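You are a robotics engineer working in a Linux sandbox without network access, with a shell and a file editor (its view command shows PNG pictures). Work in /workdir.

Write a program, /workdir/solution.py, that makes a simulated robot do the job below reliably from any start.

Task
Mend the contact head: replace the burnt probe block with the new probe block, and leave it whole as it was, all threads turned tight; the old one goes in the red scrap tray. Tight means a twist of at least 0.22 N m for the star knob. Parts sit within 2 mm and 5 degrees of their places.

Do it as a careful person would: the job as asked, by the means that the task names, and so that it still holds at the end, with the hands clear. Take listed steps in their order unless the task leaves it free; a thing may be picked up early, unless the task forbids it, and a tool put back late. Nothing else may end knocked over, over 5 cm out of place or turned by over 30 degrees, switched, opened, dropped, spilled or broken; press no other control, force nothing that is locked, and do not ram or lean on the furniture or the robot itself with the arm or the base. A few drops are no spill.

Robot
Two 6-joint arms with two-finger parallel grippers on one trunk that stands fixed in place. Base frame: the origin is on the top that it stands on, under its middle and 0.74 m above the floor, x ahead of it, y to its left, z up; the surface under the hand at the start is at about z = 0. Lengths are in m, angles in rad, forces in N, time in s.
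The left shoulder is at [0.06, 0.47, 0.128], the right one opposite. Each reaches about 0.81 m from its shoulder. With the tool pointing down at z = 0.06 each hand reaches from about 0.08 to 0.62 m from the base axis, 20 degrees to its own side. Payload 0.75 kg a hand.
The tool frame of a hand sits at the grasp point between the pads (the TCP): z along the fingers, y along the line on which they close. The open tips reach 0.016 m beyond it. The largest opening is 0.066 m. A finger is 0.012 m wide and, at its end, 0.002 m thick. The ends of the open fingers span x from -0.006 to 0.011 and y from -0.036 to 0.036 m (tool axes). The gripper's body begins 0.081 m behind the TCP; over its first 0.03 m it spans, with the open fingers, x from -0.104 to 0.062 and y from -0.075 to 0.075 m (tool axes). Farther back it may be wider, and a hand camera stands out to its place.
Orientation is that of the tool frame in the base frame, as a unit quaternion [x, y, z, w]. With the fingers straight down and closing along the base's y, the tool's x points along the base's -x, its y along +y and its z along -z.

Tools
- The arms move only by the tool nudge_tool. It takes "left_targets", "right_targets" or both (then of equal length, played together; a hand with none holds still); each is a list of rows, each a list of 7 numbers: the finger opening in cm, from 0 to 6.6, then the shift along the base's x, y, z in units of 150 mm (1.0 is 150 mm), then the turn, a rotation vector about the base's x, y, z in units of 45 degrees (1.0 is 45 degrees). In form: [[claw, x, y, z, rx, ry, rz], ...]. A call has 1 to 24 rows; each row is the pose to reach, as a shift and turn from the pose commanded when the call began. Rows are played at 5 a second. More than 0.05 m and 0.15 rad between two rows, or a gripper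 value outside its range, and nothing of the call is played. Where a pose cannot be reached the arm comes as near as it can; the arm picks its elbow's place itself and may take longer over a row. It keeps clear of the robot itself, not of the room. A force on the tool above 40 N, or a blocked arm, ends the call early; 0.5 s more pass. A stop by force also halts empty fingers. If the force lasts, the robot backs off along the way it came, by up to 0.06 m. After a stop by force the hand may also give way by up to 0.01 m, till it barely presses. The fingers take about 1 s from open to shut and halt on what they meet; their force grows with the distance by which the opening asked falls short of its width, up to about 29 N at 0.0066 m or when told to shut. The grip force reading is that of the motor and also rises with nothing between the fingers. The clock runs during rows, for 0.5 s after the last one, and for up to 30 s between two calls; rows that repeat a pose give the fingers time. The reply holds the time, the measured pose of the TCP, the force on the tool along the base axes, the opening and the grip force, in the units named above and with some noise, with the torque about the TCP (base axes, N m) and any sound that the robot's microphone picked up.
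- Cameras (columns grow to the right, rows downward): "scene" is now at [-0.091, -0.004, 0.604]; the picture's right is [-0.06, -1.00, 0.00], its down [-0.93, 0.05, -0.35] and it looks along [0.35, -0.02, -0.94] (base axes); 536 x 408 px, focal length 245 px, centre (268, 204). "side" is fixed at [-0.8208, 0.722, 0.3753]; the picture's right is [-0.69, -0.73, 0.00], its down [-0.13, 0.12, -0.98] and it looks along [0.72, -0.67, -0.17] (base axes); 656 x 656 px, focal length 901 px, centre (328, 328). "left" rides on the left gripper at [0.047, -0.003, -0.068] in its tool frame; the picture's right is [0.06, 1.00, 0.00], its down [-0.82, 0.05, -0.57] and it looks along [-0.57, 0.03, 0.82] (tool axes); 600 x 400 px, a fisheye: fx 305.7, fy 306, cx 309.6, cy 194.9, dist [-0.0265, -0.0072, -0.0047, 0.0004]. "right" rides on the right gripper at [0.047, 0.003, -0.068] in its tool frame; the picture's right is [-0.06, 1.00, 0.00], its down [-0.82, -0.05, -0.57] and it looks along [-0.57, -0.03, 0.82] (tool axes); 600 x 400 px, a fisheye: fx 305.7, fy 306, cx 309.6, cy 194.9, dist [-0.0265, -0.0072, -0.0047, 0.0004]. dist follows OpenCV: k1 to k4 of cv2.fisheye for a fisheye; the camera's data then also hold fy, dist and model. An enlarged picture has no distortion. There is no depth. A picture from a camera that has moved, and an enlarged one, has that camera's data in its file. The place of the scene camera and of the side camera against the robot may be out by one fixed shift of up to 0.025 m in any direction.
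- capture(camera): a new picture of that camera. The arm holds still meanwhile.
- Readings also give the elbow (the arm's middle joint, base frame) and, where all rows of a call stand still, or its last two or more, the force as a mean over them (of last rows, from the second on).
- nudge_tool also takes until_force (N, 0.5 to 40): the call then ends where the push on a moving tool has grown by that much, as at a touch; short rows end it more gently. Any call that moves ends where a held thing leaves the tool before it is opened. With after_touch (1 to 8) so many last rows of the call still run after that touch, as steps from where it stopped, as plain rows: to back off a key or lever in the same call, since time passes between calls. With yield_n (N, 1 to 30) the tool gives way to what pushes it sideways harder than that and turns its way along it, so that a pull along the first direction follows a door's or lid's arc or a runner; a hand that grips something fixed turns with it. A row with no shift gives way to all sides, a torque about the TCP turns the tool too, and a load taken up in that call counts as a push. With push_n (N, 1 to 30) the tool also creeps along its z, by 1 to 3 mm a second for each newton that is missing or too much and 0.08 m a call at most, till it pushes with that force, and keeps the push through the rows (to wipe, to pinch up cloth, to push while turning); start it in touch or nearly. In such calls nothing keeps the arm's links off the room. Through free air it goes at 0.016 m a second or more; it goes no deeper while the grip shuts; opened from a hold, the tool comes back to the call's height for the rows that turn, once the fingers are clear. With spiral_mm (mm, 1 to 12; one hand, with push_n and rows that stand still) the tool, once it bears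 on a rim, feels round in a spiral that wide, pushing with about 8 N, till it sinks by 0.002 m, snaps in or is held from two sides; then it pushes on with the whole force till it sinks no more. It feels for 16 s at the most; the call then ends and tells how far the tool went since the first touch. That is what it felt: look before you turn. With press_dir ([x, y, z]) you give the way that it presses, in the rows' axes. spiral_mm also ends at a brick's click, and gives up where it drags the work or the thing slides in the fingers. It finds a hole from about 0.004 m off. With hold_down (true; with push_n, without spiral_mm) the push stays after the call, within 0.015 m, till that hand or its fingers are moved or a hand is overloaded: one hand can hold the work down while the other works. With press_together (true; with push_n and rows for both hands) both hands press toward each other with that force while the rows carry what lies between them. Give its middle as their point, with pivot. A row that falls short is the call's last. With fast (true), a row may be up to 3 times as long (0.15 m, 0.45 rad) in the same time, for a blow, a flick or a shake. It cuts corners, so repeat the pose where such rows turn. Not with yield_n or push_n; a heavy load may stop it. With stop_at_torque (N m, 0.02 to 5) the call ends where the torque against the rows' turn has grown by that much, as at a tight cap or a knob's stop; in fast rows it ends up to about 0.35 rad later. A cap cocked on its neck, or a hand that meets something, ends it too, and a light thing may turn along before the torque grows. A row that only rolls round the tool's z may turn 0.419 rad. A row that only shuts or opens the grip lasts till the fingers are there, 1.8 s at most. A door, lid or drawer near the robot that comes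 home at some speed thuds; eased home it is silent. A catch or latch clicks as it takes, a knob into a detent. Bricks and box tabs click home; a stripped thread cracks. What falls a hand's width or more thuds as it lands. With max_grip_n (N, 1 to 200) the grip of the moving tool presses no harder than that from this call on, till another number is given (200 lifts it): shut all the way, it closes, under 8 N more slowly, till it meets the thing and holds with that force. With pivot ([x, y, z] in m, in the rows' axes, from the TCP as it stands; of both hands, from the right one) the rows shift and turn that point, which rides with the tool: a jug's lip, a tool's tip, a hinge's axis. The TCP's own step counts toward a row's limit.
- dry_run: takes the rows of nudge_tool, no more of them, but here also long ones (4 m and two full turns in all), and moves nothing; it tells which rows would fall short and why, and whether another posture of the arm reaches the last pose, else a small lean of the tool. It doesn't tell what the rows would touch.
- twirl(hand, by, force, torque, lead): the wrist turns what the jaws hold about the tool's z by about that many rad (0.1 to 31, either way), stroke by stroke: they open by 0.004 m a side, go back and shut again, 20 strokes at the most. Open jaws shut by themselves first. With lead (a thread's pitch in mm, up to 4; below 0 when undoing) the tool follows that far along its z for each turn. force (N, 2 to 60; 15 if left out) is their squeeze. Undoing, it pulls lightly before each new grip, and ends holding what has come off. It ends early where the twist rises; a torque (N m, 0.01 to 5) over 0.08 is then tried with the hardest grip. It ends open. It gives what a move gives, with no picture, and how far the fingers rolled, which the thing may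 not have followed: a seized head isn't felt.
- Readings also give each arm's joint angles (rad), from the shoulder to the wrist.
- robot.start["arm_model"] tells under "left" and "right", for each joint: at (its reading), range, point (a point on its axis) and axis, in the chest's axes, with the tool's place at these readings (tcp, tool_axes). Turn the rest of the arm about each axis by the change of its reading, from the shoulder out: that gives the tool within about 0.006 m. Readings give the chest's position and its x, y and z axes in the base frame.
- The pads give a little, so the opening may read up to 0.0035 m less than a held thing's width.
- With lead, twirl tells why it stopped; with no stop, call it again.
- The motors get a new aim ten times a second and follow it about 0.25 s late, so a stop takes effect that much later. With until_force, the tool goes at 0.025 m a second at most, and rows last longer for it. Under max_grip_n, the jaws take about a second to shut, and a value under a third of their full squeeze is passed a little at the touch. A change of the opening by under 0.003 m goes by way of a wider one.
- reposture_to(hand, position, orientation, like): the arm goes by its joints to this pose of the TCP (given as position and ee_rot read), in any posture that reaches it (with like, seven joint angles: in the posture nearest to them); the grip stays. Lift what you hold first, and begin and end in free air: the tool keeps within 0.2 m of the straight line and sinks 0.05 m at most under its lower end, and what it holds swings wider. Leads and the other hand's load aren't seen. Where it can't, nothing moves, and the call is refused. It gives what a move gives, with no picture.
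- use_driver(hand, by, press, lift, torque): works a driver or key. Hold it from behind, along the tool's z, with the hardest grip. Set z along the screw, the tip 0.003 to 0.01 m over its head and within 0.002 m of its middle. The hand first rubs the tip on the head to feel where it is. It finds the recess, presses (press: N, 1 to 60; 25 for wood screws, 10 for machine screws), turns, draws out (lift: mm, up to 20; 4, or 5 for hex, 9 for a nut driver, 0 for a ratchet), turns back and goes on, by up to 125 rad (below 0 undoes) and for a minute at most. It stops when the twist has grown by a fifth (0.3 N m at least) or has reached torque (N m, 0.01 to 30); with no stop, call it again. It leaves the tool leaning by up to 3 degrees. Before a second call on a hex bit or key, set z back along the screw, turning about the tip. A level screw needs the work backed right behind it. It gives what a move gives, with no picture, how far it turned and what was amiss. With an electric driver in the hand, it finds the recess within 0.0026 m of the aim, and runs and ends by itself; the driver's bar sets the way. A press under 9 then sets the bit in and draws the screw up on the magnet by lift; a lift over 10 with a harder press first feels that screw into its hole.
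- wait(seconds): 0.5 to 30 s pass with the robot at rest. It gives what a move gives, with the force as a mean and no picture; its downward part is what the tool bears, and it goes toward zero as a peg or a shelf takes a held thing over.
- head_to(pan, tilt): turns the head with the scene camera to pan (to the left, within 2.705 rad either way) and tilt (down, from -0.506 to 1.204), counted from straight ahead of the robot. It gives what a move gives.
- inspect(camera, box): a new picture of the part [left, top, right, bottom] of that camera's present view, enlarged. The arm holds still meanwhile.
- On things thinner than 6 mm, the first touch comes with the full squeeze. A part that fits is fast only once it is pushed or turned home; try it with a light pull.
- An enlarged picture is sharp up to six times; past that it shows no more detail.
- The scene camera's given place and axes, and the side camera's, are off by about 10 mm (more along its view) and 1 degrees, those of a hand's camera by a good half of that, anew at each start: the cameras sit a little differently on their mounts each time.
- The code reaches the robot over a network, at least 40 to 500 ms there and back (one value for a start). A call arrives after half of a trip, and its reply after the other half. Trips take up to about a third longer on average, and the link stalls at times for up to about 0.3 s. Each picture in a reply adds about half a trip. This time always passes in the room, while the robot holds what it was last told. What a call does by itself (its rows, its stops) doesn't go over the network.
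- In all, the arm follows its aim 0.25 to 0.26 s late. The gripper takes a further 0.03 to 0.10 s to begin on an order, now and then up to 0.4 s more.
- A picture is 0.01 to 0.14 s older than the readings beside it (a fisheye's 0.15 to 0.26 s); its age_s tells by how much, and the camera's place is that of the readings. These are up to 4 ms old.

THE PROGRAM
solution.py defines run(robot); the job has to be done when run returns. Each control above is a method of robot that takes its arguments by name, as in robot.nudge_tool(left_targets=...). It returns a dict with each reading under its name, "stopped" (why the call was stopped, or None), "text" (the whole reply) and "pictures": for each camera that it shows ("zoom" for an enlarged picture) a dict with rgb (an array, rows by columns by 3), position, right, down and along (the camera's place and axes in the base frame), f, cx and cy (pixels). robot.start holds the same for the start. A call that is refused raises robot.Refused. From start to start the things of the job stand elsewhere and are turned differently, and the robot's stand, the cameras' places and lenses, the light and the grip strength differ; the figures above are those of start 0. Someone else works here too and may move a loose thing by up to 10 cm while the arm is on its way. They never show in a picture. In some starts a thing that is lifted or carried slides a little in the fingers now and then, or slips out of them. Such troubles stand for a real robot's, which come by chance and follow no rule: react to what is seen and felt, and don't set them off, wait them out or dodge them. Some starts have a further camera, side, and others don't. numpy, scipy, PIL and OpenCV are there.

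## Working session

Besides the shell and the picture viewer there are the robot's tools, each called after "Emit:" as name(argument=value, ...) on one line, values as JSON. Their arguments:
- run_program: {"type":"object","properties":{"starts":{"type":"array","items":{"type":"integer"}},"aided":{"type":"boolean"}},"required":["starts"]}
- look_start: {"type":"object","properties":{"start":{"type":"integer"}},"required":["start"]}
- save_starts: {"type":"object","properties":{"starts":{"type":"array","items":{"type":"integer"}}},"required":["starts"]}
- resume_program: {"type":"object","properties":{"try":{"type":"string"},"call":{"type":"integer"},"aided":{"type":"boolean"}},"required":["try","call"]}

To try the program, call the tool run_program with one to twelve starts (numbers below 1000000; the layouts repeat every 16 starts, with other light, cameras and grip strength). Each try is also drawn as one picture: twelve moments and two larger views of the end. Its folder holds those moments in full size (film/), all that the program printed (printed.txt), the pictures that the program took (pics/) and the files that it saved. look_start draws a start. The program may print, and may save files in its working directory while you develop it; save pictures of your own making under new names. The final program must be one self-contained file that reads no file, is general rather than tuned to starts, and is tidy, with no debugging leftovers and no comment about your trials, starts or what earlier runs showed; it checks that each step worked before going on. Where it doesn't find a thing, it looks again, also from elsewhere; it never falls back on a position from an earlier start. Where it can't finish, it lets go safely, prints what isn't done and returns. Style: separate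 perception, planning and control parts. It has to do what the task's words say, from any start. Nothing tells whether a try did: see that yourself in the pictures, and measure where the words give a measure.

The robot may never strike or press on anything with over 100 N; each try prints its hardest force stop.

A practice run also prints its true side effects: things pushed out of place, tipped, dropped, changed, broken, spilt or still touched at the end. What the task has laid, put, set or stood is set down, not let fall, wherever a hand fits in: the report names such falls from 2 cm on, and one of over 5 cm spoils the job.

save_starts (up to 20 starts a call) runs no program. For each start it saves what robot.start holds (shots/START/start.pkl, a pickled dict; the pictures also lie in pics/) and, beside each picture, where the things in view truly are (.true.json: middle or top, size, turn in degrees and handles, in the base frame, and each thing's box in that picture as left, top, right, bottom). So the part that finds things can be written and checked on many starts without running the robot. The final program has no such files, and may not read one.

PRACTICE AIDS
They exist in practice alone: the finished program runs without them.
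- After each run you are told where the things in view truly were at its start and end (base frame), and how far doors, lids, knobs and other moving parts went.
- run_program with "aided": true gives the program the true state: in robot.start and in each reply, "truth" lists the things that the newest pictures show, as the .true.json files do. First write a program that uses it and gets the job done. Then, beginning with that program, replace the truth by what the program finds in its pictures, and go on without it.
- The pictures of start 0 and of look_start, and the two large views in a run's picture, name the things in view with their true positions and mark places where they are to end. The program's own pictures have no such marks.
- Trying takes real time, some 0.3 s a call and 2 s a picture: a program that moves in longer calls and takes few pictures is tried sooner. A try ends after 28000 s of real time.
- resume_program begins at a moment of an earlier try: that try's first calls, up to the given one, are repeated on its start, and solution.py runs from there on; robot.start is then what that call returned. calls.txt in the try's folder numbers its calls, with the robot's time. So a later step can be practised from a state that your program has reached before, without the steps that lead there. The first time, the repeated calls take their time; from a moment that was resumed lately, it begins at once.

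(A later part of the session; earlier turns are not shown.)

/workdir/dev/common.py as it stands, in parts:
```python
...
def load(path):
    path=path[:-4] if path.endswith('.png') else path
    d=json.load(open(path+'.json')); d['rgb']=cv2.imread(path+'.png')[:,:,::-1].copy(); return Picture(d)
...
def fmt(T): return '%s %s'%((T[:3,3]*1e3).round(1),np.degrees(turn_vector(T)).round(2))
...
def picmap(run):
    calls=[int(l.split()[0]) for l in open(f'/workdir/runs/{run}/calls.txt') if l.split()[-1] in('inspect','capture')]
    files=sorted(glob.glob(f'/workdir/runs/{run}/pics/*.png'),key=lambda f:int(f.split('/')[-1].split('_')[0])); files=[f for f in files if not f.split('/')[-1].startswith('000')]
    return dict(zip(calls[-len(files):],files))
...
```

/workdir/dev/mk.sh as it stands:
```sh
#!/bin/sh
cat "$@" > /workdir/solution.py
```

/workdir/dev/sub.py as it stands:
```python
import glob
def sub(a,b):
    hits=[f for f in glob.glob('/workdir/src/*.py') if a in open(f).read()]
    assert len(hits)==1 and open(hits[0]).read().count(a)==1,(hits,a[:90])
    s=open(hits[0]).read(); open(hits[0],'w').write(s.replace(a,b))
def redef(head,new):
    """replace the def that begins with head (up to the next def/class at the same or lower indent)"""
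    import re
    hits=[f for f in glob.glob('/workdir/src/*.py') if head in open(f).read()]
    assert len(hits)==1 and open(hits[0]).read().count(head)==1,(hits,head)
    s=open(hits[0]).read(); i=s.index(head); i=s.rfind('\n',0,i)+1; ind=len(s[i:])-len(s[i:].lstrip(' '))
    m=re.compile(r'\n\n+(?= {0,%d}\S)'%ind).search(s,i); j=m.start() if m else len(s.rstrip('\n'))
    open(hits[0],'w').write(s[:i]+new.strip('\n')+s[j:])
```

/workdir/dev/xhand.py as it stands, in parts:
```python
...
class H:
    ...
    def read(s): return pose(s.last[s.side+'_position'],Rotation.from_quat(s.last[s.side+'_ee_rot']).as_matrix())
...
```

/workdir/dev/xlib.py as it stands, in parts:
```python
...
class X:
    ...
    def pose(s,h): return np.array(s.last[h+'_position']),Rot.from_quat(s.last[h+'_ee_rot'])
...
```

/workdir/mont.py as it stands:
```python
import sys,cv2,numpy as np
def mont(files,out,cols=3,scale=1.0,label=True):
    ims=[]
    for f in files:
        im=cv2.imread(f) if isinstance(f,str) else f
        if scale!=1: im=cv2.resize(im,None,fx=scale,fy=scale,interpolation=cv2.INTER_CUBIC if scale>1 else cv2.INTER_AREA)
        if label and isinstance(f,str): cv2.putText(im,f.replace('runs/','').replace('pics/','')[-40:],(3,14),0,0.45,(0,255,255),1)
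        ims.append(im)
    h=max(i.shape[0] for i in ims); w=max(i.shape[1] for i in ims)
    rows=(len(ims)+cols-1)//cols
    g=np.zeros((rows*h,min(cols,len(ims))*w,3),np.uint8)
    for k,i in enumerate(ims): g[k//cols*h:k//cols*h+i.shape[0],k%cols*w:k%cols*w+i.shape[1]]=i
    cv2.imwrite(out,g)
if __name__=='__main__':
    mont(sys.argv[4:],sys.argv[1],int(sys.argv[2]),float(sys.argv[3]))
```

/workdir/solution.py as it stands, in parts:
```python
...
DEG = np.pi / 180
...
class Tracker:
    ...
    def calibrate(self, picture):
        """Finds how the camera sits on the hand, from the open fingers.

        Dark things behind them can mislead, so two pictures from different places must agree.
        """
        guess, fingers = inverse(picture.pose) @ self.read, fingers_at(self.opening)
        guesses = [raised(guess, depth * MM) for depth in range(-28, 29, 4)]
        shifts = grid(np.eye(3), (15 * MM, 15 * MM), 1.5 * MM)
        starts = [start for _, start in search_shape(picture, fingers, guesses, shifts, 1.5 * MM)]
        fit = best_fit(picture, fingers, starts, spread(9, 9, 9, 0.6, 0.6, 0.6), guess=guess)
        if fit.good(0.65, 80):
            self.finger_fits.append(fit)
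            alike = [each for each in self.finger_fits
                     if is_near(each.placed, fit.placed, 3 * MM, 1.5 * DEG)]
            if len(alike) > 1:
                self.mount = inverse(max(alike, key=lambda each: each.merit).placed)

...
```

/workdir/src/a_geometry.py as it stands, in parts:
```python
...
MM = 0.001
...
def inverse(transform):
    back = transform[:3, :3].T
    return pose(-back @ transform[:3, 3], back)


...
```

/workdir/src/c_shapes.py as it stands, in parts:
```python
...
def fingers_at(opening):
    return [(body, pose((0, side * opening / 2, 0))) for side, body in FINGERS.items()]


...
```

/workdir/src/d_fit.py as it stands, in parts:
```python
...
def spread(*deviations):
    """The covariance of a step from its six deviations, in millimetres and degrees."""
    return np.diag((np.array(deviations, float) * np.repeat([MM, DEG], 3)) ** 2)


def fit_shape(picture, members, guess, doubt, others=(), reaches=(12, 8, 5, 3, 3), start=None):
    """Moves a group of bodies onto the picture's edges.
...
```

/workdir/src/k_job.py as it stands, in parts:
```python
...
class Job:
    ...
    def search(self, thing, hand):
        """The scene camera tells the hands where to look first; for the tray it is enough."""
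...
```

Emit:
run_program(starts=[30008,200,201,202,203,204,205,206,207,209], aided=true)

```text
start 30008: the program ran to its end; ended at 28 s after 27 calls; force stops 0; side effects: none; picture: runs/055_start30008/film.png
truly, at the start (base frame, m): new probe block middle [0.103, -0.296, 0.017], turned -143.0 degrees; clamp bar middle [0.18, -0.077, 0.054], turned -90.0 degrees; star knob middle [0.18, -0.074, 0.073], turned -90.0 degrees; burnt probe block middle [0.18, -0.022, 0.051], turned -90.0 degrees; scrap tray top [0.175, 0.2, 0.004], turned -90.0 degrees; leaflet middle [0.475, -0.08, 0.133], turned -83.0 degrees; red scrap tray middle [0.175, 0.2, 0.018], turned -90.0 degrees
truly, at the end (base frame, m): new probe block middle [0.103, -0.296, 0.017], turned -143.0 degrees; clamp bar middle [0.18, -0.077, 0.054], turned -90.0 degrees; star knob middle [0.18, -0.074, 0.073], turned -90.0 degrees; burnt probe block middle [0.18, -0.022, 0.051], turned -90.0 degrees; scrap tray top [0.175, 0.2, 0.004], turned -90.0 degrees; red scrap tray middle [0.175, 0.2, 0.018], turned -90.0 degrees; leaflet middle [0.475, -0.08, 0.133], turned -83.0 degrees

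start 200: the program ran to its end; ended at 30 s after 28 calls; force stops 0; side effects: none; picture: runs/055_start200/film.png
truly, at the start (base frame, m): new probe block middle [0.103, -0.296, 0.017], turned -143.0 degrees; clamp bar middle [0.18, -0.077, 0.054], turned -90.0 degrees; star knob middle [0.18, -0.074, 0.073], turned -90.0 degrees; burnt probe block middle [0.18, -0.022, 0.051], turned -90.0 degrees; scrap tray top [0.175, 0.2, 0.004], turned -90.0 degrees; leaflet middle [0.475, -0.08, 0.133], turned -83.0 degrees; red scrap tray middle [0.175, 0.2, 0.018], turned -90.0 degrees
truly, at the end (base frame, m): new probe block middle [0.103, -0.296, 0.017], turned -143.0 degrees; clamp bar middle [0.18, -0.077, 0.054], turned -90.0 degrees; star knob middle [0.18, -0.074, 0.073], turned -90.0 degrees; burnt probe block middle [0.18, -0.022, 0.051], turned -90.0 degrees; scrap tray top [0.175, 0.2, 0.004], turned -90.0 degrees; red scrap tray middle [0.175, 0.2, 0.018], turned -90.0 degrees; leaflet middle [0.475, -0.08, 0.133], turned -83.0 degrees

start 201: the program ran to its end; ended at 31 s after 28 calls; force stops 0; side effects: none; picture: runs/055_start201/film.png
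truly, at the start (base frame, m): new probe block middle [0.066, -0.182, 0.017], turned 173.0 degrees; clamp bar middle [0.18, -0.077, 0.054], turned -90.0 degrees; star knob middle [0.18, -0.074, 0.073], turned -90.0 degrees; burnt probe block middle [0.18, -0.022, 0.051], turned -90.0 degrees; scrap tray top [0.175, 0.2, 0.004], turned -90.0 degrees; leaflet middle [0.424, -0.177, 0.133], turned -96.0 degrees; red scrap tray middle [0.175, 0.2, 0.018], turned -90.0 degrees
truly, at the end (base frame, m): new probe block middle [0.066, -0.182, 0.017], turned 173.0 degrees; clamp bar middle [0.18, -0.077, 0.054], turned -90.0 degrees; star knob middle [0.18, -0.074, 0.073], turned -90.0 degrees; burnt probe block middle [0.18, -0.022, 0.051], turned -90.0 degrees; scrap tray top [0.175, 0.2, 0.004], turned -90.0 degrees; red scrap tray middle [0.175, 0.2, 0.018], turned -90.0 degrees; leaflet middle [0.424, -0.177, 0.133], turned -96.0 degrees

start 202: the program ran to its end; ended at 36 s after 27 calls; force stops 0; side effects: none; picture: runs/055_start202/film.png
truly, at the start (base frame, m): new probe block middle [0.25, -0.272, 0.017], turned 161.0 degrees; clamp bar middle [0.18, -0.077, 0.054], turned -90.0 degrees; star knob middle [0.18, -0.074, 0.073], turned -90.0 degrees; burnt probe block middle [0.18, -0.022, 0.051], turned -90.0 degrees; scrap tray top [0.175, 0.2, 0.004], turned -90.0 degrees; leaflet middle [0.416, 0.048, 0.133], turned -88.0 degrees; red scrap tray middle [0.175, 0.2, 0.018], turned -90.0 degrees
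truly, at the end (base frame, m): new probe block middle [0.25, -0.272, 0.017], turned 161.0 degrees; clamp bar middle [0.18, -0.077, 0.054], turned -90.0 degrees; star knob middle [0.18, -0.074, 0.073], turned -90.0 degrees; burnt probe block middle [0.18, -0.022, 0.051], turned -90.0 degrees; scrap tray top [0.175, 0.2, 0.004], turned -90.0 degrees; leaflet middle [0.416, 0.048, 0.133], turned -88.0 degrees; red scrap tray middle [0.175, 0.2, 0.018], turned -90.0 degrees

start 203: the program ran to its end; ended at 29 s after 26 calls; force stops 0; side effects: none; picture: runs/055_start203/film.png
truly, at the start (base frame, m): new probe block middle [0.02, -0.306, 0.017], turned -29.0 degrees; clamp bar middle [0.13, -0.077, 0.054], turned -90.0 degrees; star knob middle [0.13, -0.074, 0.073], turned -90.0 degrees; burnt probe block middle [0.13, -0.022, 0.051], turned -90.0 degrees; scrap tray top [0.125, 0.2, 0.004], turned -90.0 degrees; leaflet middle [0.378, -0.157, 0.133], turned -99.0 degrees
truly, at the end (base frame, m): new probe block middle [0.02, -0.306, 0.017], turned -29.0 degrees; clamp bar middle [0.13, -0.077, 0.054], turned -90.0 degrees; star knob middle [0.13, -0.074, 0.073], turned -90.0 degrees; burnt probe block middle [0.13, -0.022, 0.051], turned -90.0 degrees; scrap tray top [0.125, 0.2, 0.004], turned -90.0 degrees; red scrap tray middle [0.125, 0.2, 0.018], turned -90.0 degrees; leaflet middle [0.378, -0.157, 0.133], turned -99.0 degrees

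start 204: the program ran to its end; ended at 30 s after 28 calls; force stops 0; side effects: none; picture: runs/055_start204/film.png
truly, at the start (base frame, m): new probe block middle [0.092, -0.225, 0.017], turned -25.0 degrees; clamp bar middle [0.18, -0.077, 0.054], turned -90.0 degrees; star knob middle [0.18, -0.074, 0.073], turned -90.0 degrees; burnt probe block middle [0.18, -0.022, 0.051], turned -90.0 degrees; scrap tray top [0.175, 0.2, 0.004], turned -90.0 degrees; leaflet middle [0.487, -0.09, 0.133], turned -84.0 degrees; red scrap tray middle [0.175, 0.2, 0.018], turned -90.0 degrees
truly, at the end (base frame, m): new probe block middle [0.092, -0.225, 0.017], turned -25.0 degrees; clamp bar middle [0.18, -0.077, 0.054], turned -90.0 degrees; star knob middle [0.18, -0.074, 0.073], turned -90.0 degrees; burnt probe block middle [0.18, -0.022, 0.051], turned -90.0 degrees; scrap tray top [0.175, 0.2, 0.004], turned -90.0 degrees; red scrap tray middle [0.175, 0.2, 0.018], turned -90.0 degrees; leaflet middle [0.487, -0.09, 0.133], turned -84.0 degrees

start 205: the program ran to its end; ended at 38 s after 27 calls; force stops 0; side effects: none; picture: runs/055_start205/film.png
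truly, at the start (base frame, m): new probe block middle [0.173, -0.227, 0.017], turned -75.0 degrees; clamp bar middle [0.13, -0.027, 0.054], turned -90.0 degrees; star knob middle [0.13, -0.024, 0.073], turned -90.0 degrees; burnt probe block middle [0.13, 0.028, 0.051], turned -90.0 degrees; scrap tray top [0.125, 0.25, 0.004], turned -90.0 degrees; leaflet middle [0.359, -0.019, 0.133], turned -97.0 degrees; red scrap tray middle [0.125, 0.25, 0.018], turned -90.0 degrees
truly, at the end (base frame, m): new probe block middle [0.173, -0.227, 0.017], turned -75.0 degrees; clamp bar middle [0.13, -0.027, 0.054], turned -90.0 degrees; star knob middle [0.13, -0.024, 0.073], turned -90.0 degrees; burnt probe block middle [0.13, 0.028, 0.051], turned -90.0 degrees; scrap tray top [0.125, 0.25, 0.004], turned -90.0 degrees; leaflet middle [0.359, -0.019, 0.133], turned -97.0 degrees; red scrap tray middle [0.125, 0.25, 0.018], turned -90.0 degrees

start 206: the program ran to its end; ended at 33 s after 27 calls; force stops 0; side effects: none; picture: runs/055_start206/film.png
truly, at the start (base frame, m): new probe block middle [0.117, -0.279, 0.017], turned 177.0 degrees; clamp bar middle [0.18, -0.077, 0.054], turned -90.0 degrees; star knob middle [0.18, -0.074, 0.073], turned -90.0 degrees; burnt probe block middle [0.18, -0.022, 0.051], turned -90.0 degrees; scrap tray top [0.175, 0.2, 0.004], turned -90.0 degrees; leaflet middle [0.424, -0.048, 0.133], turned -108.0 degrees; red scrap tray middle [0.175, 0.2, 0.018], turned -90.0 degrees
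truly, at the end (base frame, m): new probe block middle [0.117, -0.279, 0.017], turned 177.0 degrees; clamp bar middle [0.18, -0.077, 0.054], turned -90.0 degrees; star knob middle [0.18, -0.074, 0.073], turned -90.0 degrees; burnt probe block middle [0.18, -0.022, 0.051], turned -90.0 degrees; scrap tray top [0.175, 0.2, 0.004], turned -90.0 degrees; leaflet middle [0.424, -0.048, 0.133], turned -108.0 degrees; red scrap tray middle [0.175, 0.2, 0.018], turned -90.0 degrees

start 207: the program ran to its end; ended at 30 s after 27 calls; force stops 0; side effects: none; picture: runs/055_start207/film.png
truly, at the start (base frame, m): new probe block middle [0.171, -0.224, 0.017], turned -88.0 degrees; clamp bar middle [0.13, -0.077, 0.054], turned -90.0 degrees; star knob middle [0.13, -0.074, 0.073], turned -90.0 degrees; burnt probe block middle [0.13, -0.022, 0.051], turned -90.0 degrees; scrap tray top [0.125, 0.2, 0.004], turned -90.0 degrees; leaflet middle [0.365, 0.068, 0.133], turned -98.0 degrees; red scrap tray middle [0.125, 0.2, 0.018], turned -90.0 degrees
truly, at the end (base frame, m): new probe block middle [0.171, -0.224, 0.017], turned -88.0 degrees; clamp bar middle [0.13, -0.077, 0.054], turned -90.0 degrees; star knob middle [0.13, -0.074, 0.073], turned -90.0 degrees; burnt probe block middle [0.13, -0.022, 0.051], turned -90.0 degrees; scrap tray top [0.125, 0.2, 0.004], turned -90.0 degrees; leaflet middle [0.365, 0.068, 0.133], turned -98.0 degrees; red scrap tray middle [0.125, 0.2, 0.018], turned -90.0 degrees

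start 209: the program ran to its end; ended at 35 s after 27 calls; force stops 0; side effects: none; picture: runs/055_start209/film.png
truly, at the start (base frame, m): new probe block middle [0.116, -0.343, 0.017], turned 132.0 degrees; clamp bar middle [0.13, -0.077, 0.054], turned -90.0 degrees; star knob middle [0.13, -0.074, 0.073], turned -90.0 degrees; burnt probe block middle [0.13, -0.022, 0.051], turned -90.0 degrees; scrap tray top [0.125, 0.2, 0.004], turned -90.0 degrees
truly, at the end (base frame, m): new probe block middle [0.116, -0.343, 0.017], turned 132.0 degrees; clamp bar middle [0.13, -0.077, 0.054], turned -90.0 degrees; star knob middle [0.13, -0.074, 0.073], turned -90.0 degrees; burnt probe block middle [0.13, -0.022, 0.051], turned -90.0 degrees; scrap tray top [0.125, 0.2, 0.004], turned -90.0 degrees; red scrap tray middle [0.125, 0.2, 0.018], turned -90.0 degrees; leaflet middle [0.406, 0.054, 0.133], turned -95.0 degrees
```

```bash
cd /workdir && dev/mk.sh src/*.py; for d in runs/055_*; do echo $d; grep -h "calib" $d/log.txt | sed 's/  */ /g; s/calib//' | paste - - ; done
```

```text
runs/055_start200
  False [ 0.9 -4.1 -4.7] [ 0.1 -0.1 -0.2] 0.97 182 w65.8	  True [ 1.6 -3. -4.6] [ 0. -0.1 -0.2] 0.96 180 w65.8
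  False [-2.5 -0.3 6.6] [0. 0.2 0.5] 1.00 186 w66.3	  True [-2.2 -0.4 6.4] [0. 0.2 0.5] 1.00 186 w66.3
runs/055_start201
  False [ 6.5 -8.3 -18.8] [-0.3 0.3 -0.4] 0.89 147 w66.0	  True [ 6.1 -7.2 -19.3] [-0.4 0.3 -0.5] 0.95 157 w66.0
  False [-7.3 3. 10. ] [-0. -0. 0.4] 1.00 186 w66.0	  True [-6.6 3.3 9.5] [-0.1 0.1 0.3] 0.99 185 w66.0
runs/055_start202
  False [-7.1 1.3 -3.2] [-0.2 -0.3 -0.5] 0.97 183 w66.1	  True [-8. -0.1 -3.1] [-0.1 -0.1 -0.4] 0.97 183 w66.1
  False [-3.1 1.4 1. ] [-0. 0. 0.1] 1.00 188 w66.2	  True [-4.5 0.9 0.9] [ 0.1 -0. 0.1] 1.00 188 w66.2
runs/055_start203
  False [ 2.5 1.4 -4.7] [-0.3 0.3 -0.2] 0.90 167 w66.0	  True [ 3.5 2.1 -4.9] [-0.3 0.2 -0.3] 0.90 167 w66.0
  False [ 5.2 0.3 -6.2] [ 0.1 -0.1 0.4] 1.00 184 w66.0	  True [ 5.3 0.1 -5.8] [ 0.1 -0.1 0.4] 0.91 167 w66.0
runs/055_start204
  False [ 2. 4.4 -1.7] [-0.1 0.2 -0.3] 0.97 179 w66.1	  True [ 3.1 4.8 -1.3] [-0.2 0.2 -0.2] 0.98 181 w66.1
  False [-8.6 -5.1 4.2] [ 0.6 -0.1 -0.1] 1.00 188 w66.0	  True [-8.3 -5.7 4.2] [ 0.6 -0. -0.1] 1.00 188 w66.0
runs/055_start205
  False [10.3 1.4 -6.3] [ 0. 0.3 -0. ] 0.85 152 w66.2	  True [10.7 1. -6.8] [0.2 0.3 0.1] 0.78 139 w66.2
  False [-2.8 -3.7 -7.6] [-0.2 -0.2 0.5] 1.00 185 w66.1	  True [-3.8 -4.4 -7.8] [-0.1 -0. 0.4] 0.88 162 w66.1
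runs/055_start206
  False [ 0.3 -4.4 -9.9] [-0.1 -0.1 -0.3] 0.94 170 w65.9	  True [ -0.9 -5.2 -10.3] [-0.1 -0. -0.4] 0.99 179 w65.9
  False [-15.7 -0.4 11.1] [ 0.1 -0.4 -0.1] 1.00 188 w65.9	  True [-16.4 0.6 11.2] [ 0.1 -0.4 -0.2] 0.99 187 w65.9
runs/055_start207
  False [-0.6 -3.7 5. ] [-0.2 0. -0.3] 0.98 183 w65.9	  True [-0.1 -4.8 4.6] [-0.1 0. -0.3] 0.94 175 w65.9
  False [-1.3 5.6 1.9] [ 0.2 0.6 -0.2] 1.00 188 w65.9	  True [-2.6 4.9 1.8] [ 0.1 0.6 -0.2] 0.96 181 w65.9
runs/055_start209
  False [ 6. -1. 0.3] [-0.2 -0.3 -0.4] 0.96 178 w66.0	  True [ 5.9 -2.8 1.2] [-0. -0.1 -0.5] 0.98 183 w66.0
  False [ 3.1 -0.8 -11.9] [-0.3 -0.1 0.1] 0.97 174 w65.8	  True [ 2.1 -1.3 -13. ] [-0.2 -0.1 0.1] 1.00 180 w65.8
runs/055_start30008
  False [-0.8 -8.6 -3.6] [-0.1 -0.2 0.2] 0.97 179 w65.9	  True [-1.8 -7.5 -3.8] [-0. -0.2 0.2] 0.86 159 w65.9
  False [-1.3 3.8 13.7] [-0.1 0. 0.3] 1.00 186 w66.1	  True [-0.4 3.8 13.9] [-0.1 0.1 0.3] 1.00 186 w66.1
```

```bash
cd /workdir && cat > dev/cal5.py <<'E'
exec(open('/workdir/dev/common.py').read())
import re
for d in sorted(glob.glob('/workdir/runs/055_*')):
    run=d.split('/')[-1]; m=picmap(run); ns=sorted(m)[-6:]; out=[]
    rel=[[float(x) for x in re.search(r'\[(.*?)\]',l).group(1).split()] for l in open(d+'/log.txt') if 'calib' in l]
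    for side,pair,r0 in (('right',ns[:2],rel[0]),('left',ns[3:5],rel[2])):
        sg=1 if side=='left' else -1
        M=pose((0.047,-sg*0.003,-0.068),Rotation.from_matrix(np.array([[sg*.06,1,0],[-.82,sg*.05,-.57],[-.57,sg*.03,.82]]).T).as_matrix())
        g=inverse(M)@pose(np.array(r0)*MM)
        F=[fit_shape(load(m[n]),fingers_at(0.066),g,spread(9,9,9,.6,.6,.6)) for n in pair]
        out.append('%s %.2f %.2f'%(fmt(inverse(F[0].placed)@F[1].placed),F[0].share,F[1].share))
    print(run,*out,sep=' | ')
E
python3 dev/cal5.py
```

```text
055_start200 | [-0. -0. -0.] [-0.04  0.   -0.03] 0.97 0.97 | [-0. -0.  0.] [-0.01 -0.01 -0.01] 1.00 1.00
055_start201 | [ 0.  -0.1  0. ] [-0.19  0.05 -0.17] 0.89 0.95 | [-0. -0.  0.] [-0.02  0.01 -0.02] 1.00 0.99
055_start202 | [-0. -0.  0.] [ 0.    0.01 -0.02] 0.98 0.98 | [ 0. -0.  0.] [-0.01 -0.02  0.  ] 1.00 1.00
055_start203 | [-0. -0.  0.] [ 0.01 -0.05 -0.01] 0.91 0.90 | [-0.  0. -0.] [0.03 0.05 0.01] 1.00 0.91
055_start204 | [-0. -0.  0.] [-0.   -0.01 -0.01] 0.97 0.98 | [ 0.  0. -0.] [-0.  0. -0.] 1.00 1.00
055_start205 | [-0.1  0.1 -0.1] [0.2  0.03 0.28] 0.84 0.81 | [-0. -0.  0.] [-0.    0.06 -0.04] 1.00 0.88
055_start206 | [ 0. -0. -0.] [-0.05 -0.   -0.07] 0.94 0.99 | [-0. -0.  0.] [-0.01  0.01 -0.01] 1.00 0.99
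055_start207 | [-0.  0. -0.] [ 0.04 -0.01 -0.  ] 0.98 0.94 | [ 0. -0.  0.] [-0.03  0.03 -0.01] 1.00 0.96
055_start209 | [-0. -0.  0.] [ 0.01  0.07 -0.02] 0.96 0.98 | [-0.   0.   0.1] [0.08 0.05 0.06] 0.97 1.00
055_start30008 | [-0.  -0.   0.1] [0.11 0.   0.03] 0.97 0.86 | [-0. -0.  0.] [-0.01 -0.01 -0.01] 1.00 1.00
```

```bash
cd /workdir && python3 - <<'E'
exec(open('/workdir/dev/sub.py').read())
sub('fit.placed, 3 * MM, 1.5 * DEG)]','fit.placed, 2 * MM, 1 * DEG)]')
E
dev/mk.sh src/*.py && python3 -m py_compile solution.py && awk 'length>100' solution.py | wc -l; grep -nE "truth|open\(|pickle|DBG|start[0-9]" solution.py; diff old/solution_048.py solution.py; cp solution.py old/solution_056.py; rm -rf old/src_v6; cp -r src old/src_v6; md5sum solution.py
```

```text
0
991c991
<         self.mount = None
---
>         self.mount, self.finger_fits = None, []
1015c1015,1018
<         """Finds how the camera sits on the hand, from the open fingers."""
---
>         """Finds how the camera sits on the hand, from the open fingers.
> 
>         Dark things behind them can mislead, so two pictures from different places must agree.
>         """
1022c1025,1029
<             self.mount = inverse(fit.placed)
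---
>             self.finger_fits.append(fit)
>             alike = [each for each in self.finger_fits
>                      if is_near(each.placed, fit.placed, 2 * MM, 1 * DEG)]
>             if len(alike) > 1:
>                 self.mount = inverse(max(alike, key=lambda each: each.merit).placed)
1597a1605,1606
>         if not tracker.finger_fits:
>             tracker.calibrate(self.link.picture(self.side, FINGER_VIEW))
4e00ceb0bd1c5c0f432a90a3069e6659  solution.py
```

Emit:
run_program(starts=[30010,30011,30012,30013,30014,30015,30016,30017,30018,30019])

```text
start 30010: the program ran to its end; ended at 802 s after 838 calls; force stops 0; side effects: none; picture: runs/056_start30010/film.png
truly, at the start (base frame, m): new probe block middle [0.25, -0.272, 0.017], turned 161.0 degrees; clamp bar middle [0.18, -0.077, 0.054], turned -90.0 degrees; star knob middle [0.18, -0.074, 0.073], turned -90.0 degrees; burnt probe block middle [0.18, -0.022, 0.051], turned -90.0 degrees; scrap tray top [0.175, 0.2, 0.004], turned -90.0 degrees; leaflet middle [0.416, 0.048, 0.133], turned -88.0 degrees; red scrap tray middle [0.175, 0.2, 0.018], turned -90.0 degrees
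truly, at the end (base frame, m): new probe block middle [0.18, -0.022, 0.051], turned -90.0 degrees; clamp bar middle [0.18, -0.077, 0.054], turned -90.0 degrees; star knob middle [0.18, -0.074, 0.072], turned 102.0 degrees; burnt probe block middle [0.178, 0.206, 0.021], turned -91.0 degrees; scrap tray top [0.175, 0.2, 0.004], turned -90.0 degrees; red scrap tray middle [0.175, 0.2, 0.018], turned -90.0 degrees; leaflet middle [0.416, 0.048, 0.133], turned -88.0 degrees
the clamp bar is not where it was
the star knob is tight at about 0.39 N m
the contact head is mended

start 30011: the program ran to its end; ended at 769 s after 605 calls; force stops 0; side effects: none; picture: runs/056_start30011/film.png
truly, at the start (base frame, m): new probe block middle [0.02, -0.306, 0.017], turned -29.0 degrees; clamp bar middle [0.13, -0.077, 0.054], turned -90.0 degrees; star knob middle [0.13, -0.074, 0.073], turned -90.0 degrees; burnt probe block middle [0.13, -0.022, 0.051], turned -90.0 degrees; scrap tray top [0.125, 0.2, 0.004], turned -90.0 degrees; leaflet middle [0.379, -0.158, 0.133], turned -99.0 degrees
truly, at the end (base frame, m): new probe block middle [0.13, -0.022, 0.051], turned -90.0 degrees; clamp bar middle [0.13, -0.077, 0.054], turned -90.0 degrees; star knob middle [0.13, -0.074, 0.072], turned 112.0 degrees; burnt probe block middle [0.124, 0.2, 0.021], turned -91.0 degrees; scrap tray top [0.125, 0.2, 0.004], turned -90.0 degrees; leaflet middle [0.379, -0.158, 0.133], turned -99.0 degrees; red scrap tray middle [0.125, 0.2, 0.018], turned -90.0 degrees
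the star knob is tight at about 0.43 N m
the contact head is mended

start 30012: the program ran to its end; ended at 710 s after 711 calls; force stops 0; side effects: none; picture: runs/056_start30012/film.png
truly, at the start (base frame, m): new probe block middle [0.092, -0.225, 0.017], turned -25.0 degrees; clamp bar middle [0.18, -0.077, 0.054], turned -90.0 degrees; star knob middle [0.18, -0.074, 0.073], turned -90.0 degrees; burnt probe block middle [0.18, -0.022, 0.051], turned -90.0 degrees; scrap tray top [0.175, 0.2, 0.004], turned -90.0 degrees; leaflet middle [0.487, -0.09, 0.133], turned -84.0 degrees; red scrap tray middle [0.175, 0.2, 0.018], turned -90.0 degrees
truly, at the end (base frame, m): new probe block middle [0.18, -0.022, 0.051], turned -90.0 degrees; clamp bar middle [0.18, -0.077, 0.054], turned -90.0 degrees; star knob middle [0.18, -0.074, 0.072], turned 108.0 degrees; burnt probe block middle [0.176, 0.199, 0.021], turned -89.0 degrees; scrap tray top [0.175, 0.2, 0.004], turned -90.0 degrees; red scrap tray middle [0.175, 0.2, 0.018], turned -90.0 degrees; leaflet middle [0.487, -0.09, 0.133], turned -84.0 degrees
the star knob is tight at about 0.53 N m
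the contact head is mended

start 30013: the program ran to its end; ended at 1023 s after 897 calls; force stops 1, the hardest at 44 N; side effects: none; picture: runs/056_start30013/film.png
truly, at the start (base frame, m): new probe block middle [0.173, -0.227, 0.017], turned -75.0 degrees; clamp bar middle [0.13, -0.027, 0.054], turned -90.0 degrees; star knob middle [0.13, -0.024, 0.073], turned -90.0 degrees; burnt probe block middle [0.13, 0.028, 0.051], turned -90.0 degrees; scrap tray top [0.125, 0.25, 0.004], turned -90.0 degrees; leaflet middle [0.359, -0.019, 0.133], turned -97.0 degrees; red scrap tray middle [0.125, 0.25, 0.018], turned -90.0 degrees
truly, at the end (base frame, m): new probe block middle [0.13, 0.028, 0.051], turned -90.0 degrees; clamp bar middle [0.13, -0.027, 0.054], turned -90.0 degrees; star knob middle [0.13, -0.024, 0.072], turned 93.0 degrees; burnt probe block middle [0.124, 0.25, 0.021], turned -91.0 degrees; scrap tray top [0.125, 0.25, 0.004], turned -90.0 degrees; red scrap tray middle [0.125, 0.25, 0.018], turned -90.0 degrees; leaflet middle [0.359, -0.019, 0.133], turned -97.0 degrees
the clamp bar slipped out of the fingers
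the star knob is tight at about 0.47 N m
the contact head is mended

start 30014: the program ran to its end; ended at 763 s after 660 calls; force stops 0; side effects: none; picture: runs/056_start30014/film.png
truly, at the start (base frame, m): new probe block middle [0.116, -0.279, 0.017], turned 177.0 degrees; clamp bar middle [0.18, -0.077, 0.054], turned -90.0 degrees; star knob middle [0.18, -0.074, 0.073], turned -90.0 degrees; burnt probe block middle [0.18, -0.022, 0.051], turned -90.0 degrees; scrap tray top [0.175, 0.2, 0.004], turned -90.0 degrees; leaflet middle [0.424, -0.048, 0.133], turned -108.0 degrees; red scrap tray middle [0.175, 0.2, 0.018], turned -90.0 degrees
truly, at the end (base frame, m): new probe block middle [0.18, -0.022, 0.051], turned -90.0 degrees; clamp bar middle [0.18, -0.077, 0.054], turned -90.0 degrees; star knob middle [0.18, -0.074, 0.072], turned 113.0 degrees; burnt probe block middle [0.177, 0.197, 0.021], turned -89.0 degrees; scrap tray top [0.175, 0.2, 0.004], turned -90.0 degrees; red scrap tray middle [0.175, 0.2, 0.018], turned -90.0 degrees; leaflet middle [0.424, -0.048, 0.133], turned -108.0 degrees
the star knob slipped out of the fingers
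the star knob is tight at about 0.43 N m
the contact head is mended

start 30015: the program ran to its end; ended at 723 s after 710 calls; force stops 0; side effects: none; picture: runs/056_start30015/film.png
truly, at the start (base frame, m): new probe block middle [0.171, -0.224, 0.017], turned -87.0 degrees; clamp bar middle [0.13, -0.077, 0.054], turned -90.0 degrees; star knob middle [0.13, -0.074, 0.073], turned -90.0 degrees; burnt probe block middle [0.13, -0.022, 0.051], turned -90.0 degrees; scrap tray top [0.125, 0.2, 0.004], turned -90.0 degrees; leaflet middle [0.365, 0.068, 0.133], turned -98.0 degrees; red scrap tray middle [0.125, 0.2, 0.018], turned -90.0 degrees
truly, at the end (base frame, m): new probe block middle [0.13, -0.022, 0.051], turned -90.0 degrees; clamp bar middle [0.13, -0.077, 0.054], turned -90.0 degrees; star knob middle [0.13, -0.074, 0.072], turned 116.0 degrees; burnt probe block middle [0.129, 0.205, 0.021], turned -89.0 degrees; scrap tray top [0.125, 0.2, 0.004], turned -90.0 degrees; red scrap tray middle [0.125, 0.2, 0.018], turned -90.0 degrees; leaflet middle [0.365, 0.068, 0.133], turned -98.0 degrees
the star knob slipped out of the fingers
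the star knob is not where it was
the star knob is tight at about 0.41 N m
the contact head is mended

start 30016: the program ran to its end; ended at 761 s after 607 calls; force stops 0; side effects: none; picture: runs/056_start30016/film.png
truly, at the start (base frame, m): new probe block middle [0.031, -0.282, 0.017], turned -54.0 degrees; clamp bar middle [0.18, -0.077, 0.054], turned -90.0 degrees; star knob middle [0.18, -0.074, 0.073], turned -90.0 degrees; burnt probe block middle [0.18, -0.022, 0.051], turned -90.0 degrees; scrap tray top [0.175, 0.2, 0.004], turned -90.0 degrees; leaflet middle [0.424, -0.088, 0.133], turned -80.0 degrees; red scrap tray middle [0.175, 0.2, 0.018], turned -90.0 degrees
truly, at the end (base frame, m): new probe block middle [0.18, -0.022, 0.051], turned -90.0 degrees; clamp bar middle [0.18, -0.077, 0.054], turned -90.0 degrees; star knob middle [0.18, -0.074, 0.072], turned 75.0 degrees; burnt probe block middle [0.176, 0.198, 0.021], turned -89.0 degrees; scrap tray top [0.175, 0.2, 0.004], turned -90.0 degrees; red scrap tray middle [0.175, 0.2, 0.018], turned -90.0 degrees; leaflet middle [0.424, -0.088, 0.133], turned -80.0 degrees
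the star knob is tight at about 0.38 N m
the contact head is mended

start 30017: the program ran to its end; ended at 710 s after 667 calls; force stops 0; side effects: none; picture: runs/056_start30017/film.png
truly, at the start (base frame, m): new probe block middle [0.116, -0.343, 0.017], turned 132.0 degrees; clamp bar middle [0.13, -0.077, 0.054], turned -90.0 degrees; star knob middle [0.13, -0.074, 0.073], turned -90.0 degrees; burnt probe block middle [0.13, -0.022, 0.051], turned -90.0 degrees; scrap tray top [0.125, 0.2, 0.004], turned -90.0 degrees; red scrap tray middle [0.125, 0.2, 0.018], turned -90.0 degrees
truly, at the end (base frame, m): new probe block middle [0.13, -0.022, 0.051], turned -90.0 degrees; clamp bar middle [0.13, -0.077, 0.054], turned -90.0 degrees; star knob middle [0.13, -0.074, 0.072], turned 54.0 degrees; burnt probe block middle [0.126, 0.2, 0.021], turned -89.0 degrees; scrap tray top [0.125, 0.2, 0.004], turned -90.0 degrees; red scrap tray middle [0.125, 0.2, 0.018], turned -90.0 degrees; leaflet middle [0.406, 0.054, 0.133], turned -95.0 degrees
the star knob is tight at about 0.53 N m
the contact head is mended

start 30018: the program ran to its end; ended at 1315 s after 1017 calls; force stops 0; side effects: none; picture: runs/056_start30018/film.png
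truly, at the start (base frame, m): new probe block middle [0.269, -0.108, 0.017], turned 34.0 degrees; clamp bar middle [0.18, -0.077, 0.054], turned -90.0 degrees; star knob middle [0.18, -0.074, 0.073], turned -90.0 degrees; burnt probe block middle [0.18, -0.022, 0.051], turned -90.0 degrees; scrap tray top [0.175, 0.2, 0.004], turned -90.0 degrees; leaflet middle [0.45, 0.044, 0.133], turned -85.0 degrees; red scrap tray middle [0.175, 0.2, 0.018], turned -90.0 degrees
truly, at the end (base frame, m): new probe block middle [0.18, -0.022, 0.051], turned -90.0 degrees; clamp bar middle [0.18, -0.077, 0.054], turned -90.0 degrees; star knob middle [0.18, -0.074, 0.072], turned -7.0 degrees; burnt probe block middle [0.176, 0.198, 0.021], turned -89.0 degrees; scrap tray top [0.175, 0.2, 0.004], turned -90.0 degrees; red scrap tray middle [0.175, 0.2, 0.018], turned -90.0 degrees
the star knob slipped out of the fingers
the clamp bar slipped out of the fingers
the burnt probe block slipped out of the fingers
the new probe block slipped out of the fingers
the new probe block is not where it was
the clamp bar slipped out of the fingers
the clamp bar slipped out of the fingers
the star knob is tight at about 0.44 N m
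the contact head is mended

start 30019: the program ran to its end; ended at 698 s after 683 calls; force stops 0; side effects: none; picture: runs/056_start30019/film.png
truly, at the start (base frame, m): new probe block middle [0.068, -0.131, 0.017], turned -171.0 degrees; clamp bar middle [0.13, -0.027, 0.054], turned -90.0 degrees; star knob middle [0.13, -0.024, 0.073], turned -90.0 degrees; burnt probe block middle [0.13, 0.028, 0.051], turned -90.0 degrees; scrap tray top [0.125, 0.25, 0.004], turned -90.0 degrees; leaflet middle [0.346, -0.005, 0.133], turned -86.0 degrees; red scrap tray middle [0.125, 0.25, 0.018], turned -90.0 degrees
truly, at the end (base frame, m): new probe block middle [0.13, 0.028, 0.051], turned -90.0 degrees; clamp bar middle [0.13, -0.027, 0.054], turned -90.0 degrees; star knob middle [0.13, -0.024, 0.072], turned 94.0 degrees; burnt probe block middle [0.13, 0.255, 0.021], turned -89.0 degrees; scrap tray top [0.125, 0.25, 0.004], turned -90.0 degrees; red scrap tray middle [0.125, 0.25, 0.018], turned -90.0 degrees; leaflet middle [0.346, -0.005, 0.133], turned -86.0 degrees
the star knob is not where it was
the star knob is tight at about 0.47 N m
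the contact head is mended
```

View /workdir/runs/056_start30013/film.png

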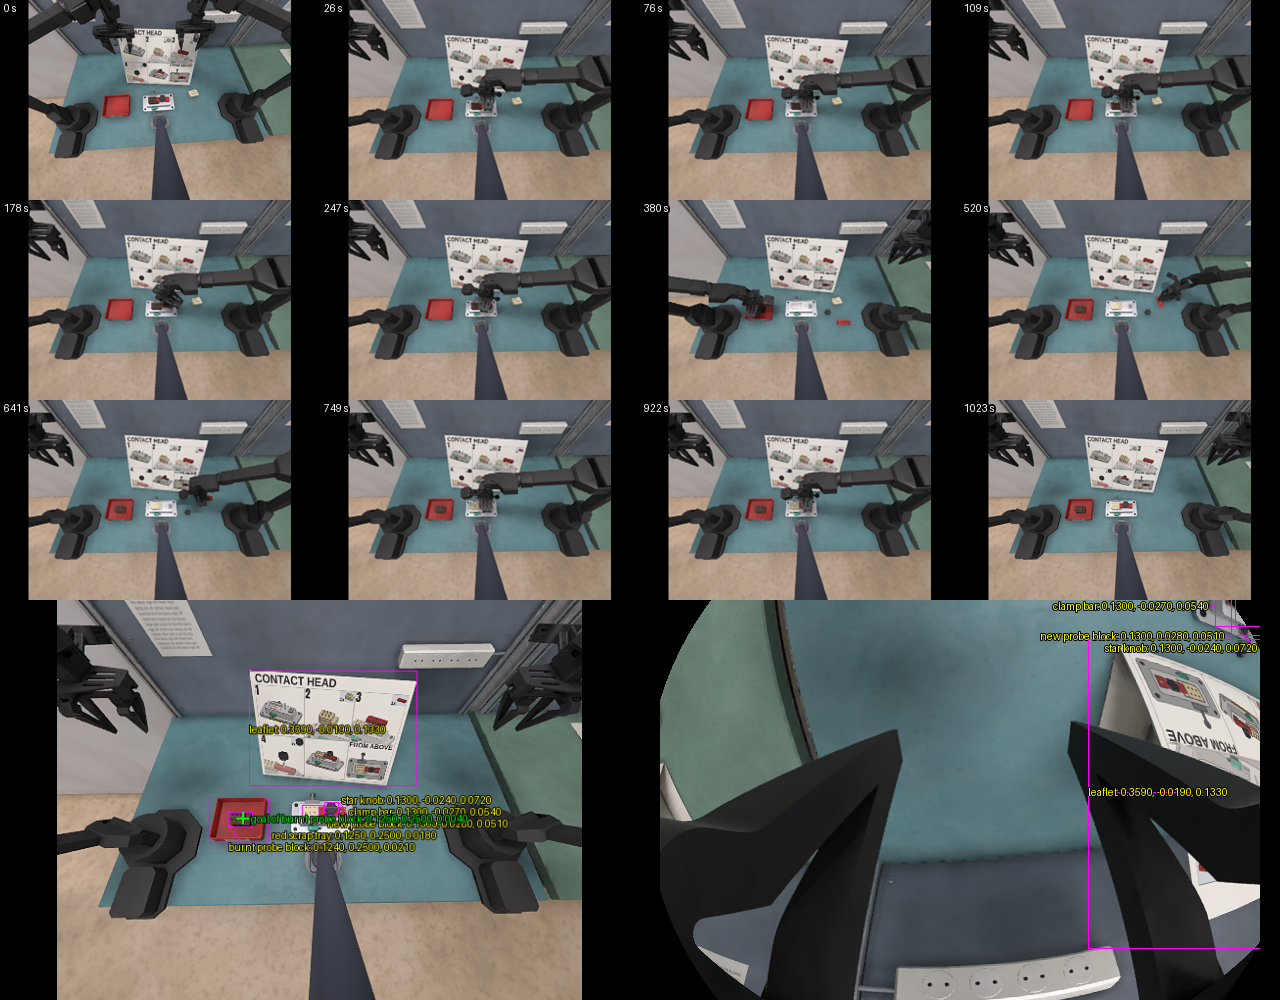

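```bash
cd /workdir; python3 - <<'E'
L=[l.split() for l in open('runs/056_start30013/calls.txt')]
c={'nudge_tool':'n','inspect':'I','dry_run':'d','capture':'C','head_to':'h'}
for i in range(0,len(L),50):
    print(i+1,L[i][1],''.join(c.get(l[3],'?') for l in L[i:i+50]))
E
```

```text
1 1.7 nnnnhCICICInIdnnIIndnInnnInnnnnnnnnnnnnnnnnnnnnnnI
51 69.3 nnnnnnnnnnnnnnnnnnnInnnnnnnnnnnnnnnnnnnInnnnnnnnnn
101 151.5 nnnnnnnInnnnnnnnnnnnnnnnnnnInnnnnnnnnnnnnnnnnnnInn
151 233.8 nnnnnnnnInnnndndnIdnnInnnInnnnnnnnnIddnnnInnnnnnnn
201 283.4 nnnnnnnIdndnIdnnInnInnnnnnnnnnnIddnnnnInnnnnnnnnnn
251 328.4 nnnnIdnnnIdnnIIdndnIdnInnnnInnnnnnnnIddnnnnInnnnnn
301 374.4 nnnnnnnnnnIdnndndnIdnInnnnInnnnnnIdnnInnnInnnInnnn
351 424.6 nnnnnnnnnnInnnnnnIdndnnnnIdnnInnInnnnnnIdnndnCIndd
401 477.8 nIdndnIdnnInnnnnInnnnnnnIddddnnnnInnnnnnnnnnnnnnnn
451 523.6 IIdndnnIdnnInnnInnnnnnIddnnnInnnnnnnnnnnnnnnnIdndn
501 569.8 IdnnInnnnnnInnnnnnIddnnnInnnnnnnnnnnnnIdndnnnnIdnI
551 619.6 nnnnnnnnInnnnnnnIddnnInnnnnnnnnnnnnnnnIdndnnIdnInn
601 666.7 nInnnnnnIdnnInInnnInnnnnnnnnnnnnnnnnnnnInnnnnnIdnd
651 713.0 nnIdnnInnnInnnnnnnIdnnInnnInnnInnnnnnnnnnnnnnInnnn
701 756.5 nnIndnInnnInnnnnnnnnnnnnnnnnnnnnnnInnnnnnnnnnnnnnn
751 826.1 nnnnnnnnInnnnnnnnnnnnnnnnnnnnnnInnnnnnnnnnnnnnnnnn
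801 902.3 nnnnInnnnnnnnnnnnnnnnnnnnnnnInnnnnnnnnnnnnnnnInnnn
851 975.7 nnnnnnnnnnnnnnnnnnnInnnnnnnnnnnnnnnnndnnIdIdIdn
```

```bash
cd /workdir && cat > solution.py <<'E'
def run(robot):
    s=robot.start
    print([l for l in s['text'].split('\n') if 'stop' in l], s.get('stopped'))
    print(*(s.get('right_'+k) for k in ('position','ee_rot','ft_force','gripper_width')))
E
for r in 416,421 464,469 512,516 559,563; do sed -n ${r}p runs/056_start30013/calls.txt | tr '\n' ';'; echo; done
```

```text
416 491.4 s nudge_tool;417 491.6 s inspect;418 492.7 s nudge_tool;419 493.6 s nudge_tool;420 494.9 s nudge_tool;421 495.9 s nudge_tool;
464 538.0 s nudge_tool;465 538.9 s nudge_tool;466 539.2 s inspect;467 540.7 s nudge_tool;468 541.7 s nudge_tool;469 542.6 s nudge_tool;
512 578.5 s inspect;513 580.0 s nudge_tool;514 580.9 s nudge_tool;515 581.8 s nudge_tool;516 582.8 s nudge_tool;
559 626.4 s inspect;560 627.5 s nudge_tool;561 628.4 s nudge_tool;562 629.8 s nudge_tool;563 630.7 s nudge_tool;
```

Emit:
resume_program(try="056_start30013", call=510)

```text
start 30013: the program ran to its end; ended at 577 s after 0 calls; force stops 1, the hardest at 44 N; side effects: none; picture: runs/057_start30013/film.png
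truly, at the start (base frame, m): new probe block middle [0.173, -0.227, 0.017], turned -75.0 degrees; clamp bar middle [0.13, -0.027, 0.054], turned -90.0 degrees; star knob middle [0.13, -0.024, 0.073], turned -90.0 degrees; burnt probe block middle [0.13, 0.028, 0.051], turned -90.0 degrees; scrap tray top [0.125, 0.25, 0.004], turned -90.0 degrees; leaflet middle [0.359, -0.019, 0.133], turned -97.0 degrees; red scrap tray middle [0.125, 0.25, 0.018], turned -90.0 degrees
truly, at the end (base frame, m): new probe block middle [0.13, 0.028, 0.051], turned -90.0 degrees; clamp bar middle [0.148, -0.265, 0.006], turned 173.0 degrees; star knob middle [0.101, -0.158, 0.013], turned 149.0 degrees; burnt probe block middle [0.124, 0.25, 0.021], turned -91.0 degrees; scrap tray top [0.125, 0.25, 0.004], turned -90.0 degrees; leaflet middle [0.359, -0.019, 0.133], turned -97.0 degrees; red scrap tray middle [0.125, 0.25, 0.018], turned -90.0 degrees
['stops so far: 1, the hardest at 44 N'] None
[0.158, -0.2693, 0.0148] [0.025, 0.949, 0.01, -0.315] [1.0, 0.2, 2.0] 0.0459
```

```bash
cd /workdir && cp solution.py dev/probe.py; cp old/solution_056.py solution.py
```

```text
(no output)
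```

```bash
cd /workdir && cp dev/probe.py solution.py; python3 - <<'E'
L=[l.split() for l in open('runs/056_start30013/calls.txt')]
print(' '.join('%s:%s%.1f'%(L[i][0],L[i][3][0],float(L[i][1])-float(L[i-1][1])) for i in range(408,498)))
E
```

```text
409:n1.1 410:n1.0 411:i0.3 412:n1.0 413:n0.9 414:n1.0 415:n1.0 416:n0.9 417:i0.2 418:n1.1 419:n0.9 420:n1.3 421:n1.0 422:n0.9 423:n1.0 424:n0.9 425:i0.2 426:d0.6 427:d0.3 428:d0.2 429:d0.4 430:n1.3 431:n3.9 432:n1.1 433:n1.1 434:i0.2 435:n1.1 436:n0.9 437:n1.0 438:n0.9 439:n1.0 440:n0.9 441:n1.1 442:n0.9 443:n0.9 444:n0.9 445:n1.0 446:n1.1 447:n0.9 448:n0.9 449:n1.0 450:n0.9 451:i0.2 452:i0.6 453:d4.4 454:n1.1 455:d0.3 456:n0.9 457:n2.0 458:i0.2 459:d0.7 460:n1.1 461:n0.9 462:i0.2 463:n1.1 464:n0.9 465:n0.9 466:i0.3 467:n1.5 468:n1.0 469:n0.9 470:n0.9 471:n1.0 472:n0.9 473:i0.2 474:d0.5 475:d0.3 476:n1.0 477:n1.3 478:n0.9 479:i0.2 480:n1.1 481:n0.9 482:n1.0 483:n0.9 484:n1.0 485:n0.9 486:n0.9 487:n0.9 488:n1.0 489:n0.9 490:n0.9 491:n1.2 492:n1.1 493:n0.9 494:n0.9 495:n1.0 496:i0.2 497:d0.7 498:n1.4
```

Emit:
resume_program(try="056_start30013", call=420)

```text
start 30013: the program ran to its end; ended at 495 s after 0 calls; force stops 0; side effects: ch bar is still touched; picture: runs/058_start30013/film.png
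truly, at the start (base frame, m): new probe block middle [0.173, -0.227, 0.017], turned -75.0 degrees; clamp bar middle [0.13, -0.027, 0.054], turned -90.0 degrees; star knob middle [0.13, -0.024, 0.073], turned -90.0 degrees; burnt probe block middle [0.13, 0.028, 0.051], turned -90.0 degrees; scrap tray top [0.125, 0.25, 0.004], turned -90.0 degrees; leaflet middle [0.359, -0.019, 0.133], turned -97.0 degrees; red scrap tray middle [0.125, 0.25, 0.018], turned -90.0 degrees
truly, at the end (base frame, m): new probe block middle [0.13, 0.028, 0.051], turned -90.0 degrees; clamp bar middle [0.031, -0.245, 0.013], turned -92.0 degrees; star knob middle [0.101, -0.158, 0.013], turned 149.0 degrees; burnt probe block middle [0.124, 0.25, 0.021], turned -91.0 degrees; scrap tray top [0.125, 0.25, 0.004], turned -90.0 degrees; red scrap tray middle [0.125, 0.25, 0.018], turned -90.0 degrees; leaflet middle [0.359, -0.019, 0.133], turned -97.0 degrees
[] None
[0.0351, -0.2297, 0.0172] [0.713, -0.683, 0.117, 0.105] [-0.1, -1.5, 1.0] 0.0117
```

```bash
cd /workdir && cp old/solution_056.py solution.py
```

```text
(no output)
```

```bash
cd /workdir && cp dev/probe.py solution.py
```

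```text
(no output)
```

Emit:
resume_program(try="056_start30013", call=446)

```text
start 30013: the program ran to its end; ended at 520 s after 0 calls; force stops 0; side effects: ch bar is still touched; picture: runs/059_start30013/film.png
truly, at the start (base frame, m): new probe block middle [0.173, -0.227, 0.017], turned -75.0 degrees; clamp bar middle [0.13, -0.027, 0.054], turned -90.0 degrees; star knob middle [0.13, -0.024, 0.073], turned -90.0 degrees; burnt probe block middle [0.13, 0.028, 0.051], turned -90.0 degrees; scrap tray top [0.125, 0.25, 0.004], turned -90.0 degrees; leaflet middle [0.359, -0.019, 0.133], turned -97.0 degrees; red scrap tray middle [0.125, 0.25, 0.018], turned -90.0 degrees
truly, at the end (base frame, m): new probe block middle [0.13, 0.028, 0.051], turned -90.0 degrees; clamp bar middle [0.17, -0.246, 0.011], turned -169.0 degrees; star knob middle [0.101, -0.158, 0.013], turned 149.0 degrees; burnt probe block middle [0.124, 0.25, 0.021], turned -91.0 degrees; scrap tray top [0.125, 0.25, 0.004], turned -90.0 degrees; leaflet middle [0.359, -0.019, 0.133], turned -97.0 degrees; red scrap tray middle [0.125, 0.25, 0.018], turned -90.0 degrees
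[] None
[0.1778, -0.2531, 0.0238] [-0.169, 0.929, 0.327, -0.044] [0.7, 0.2, 1.6] 0.0337
```

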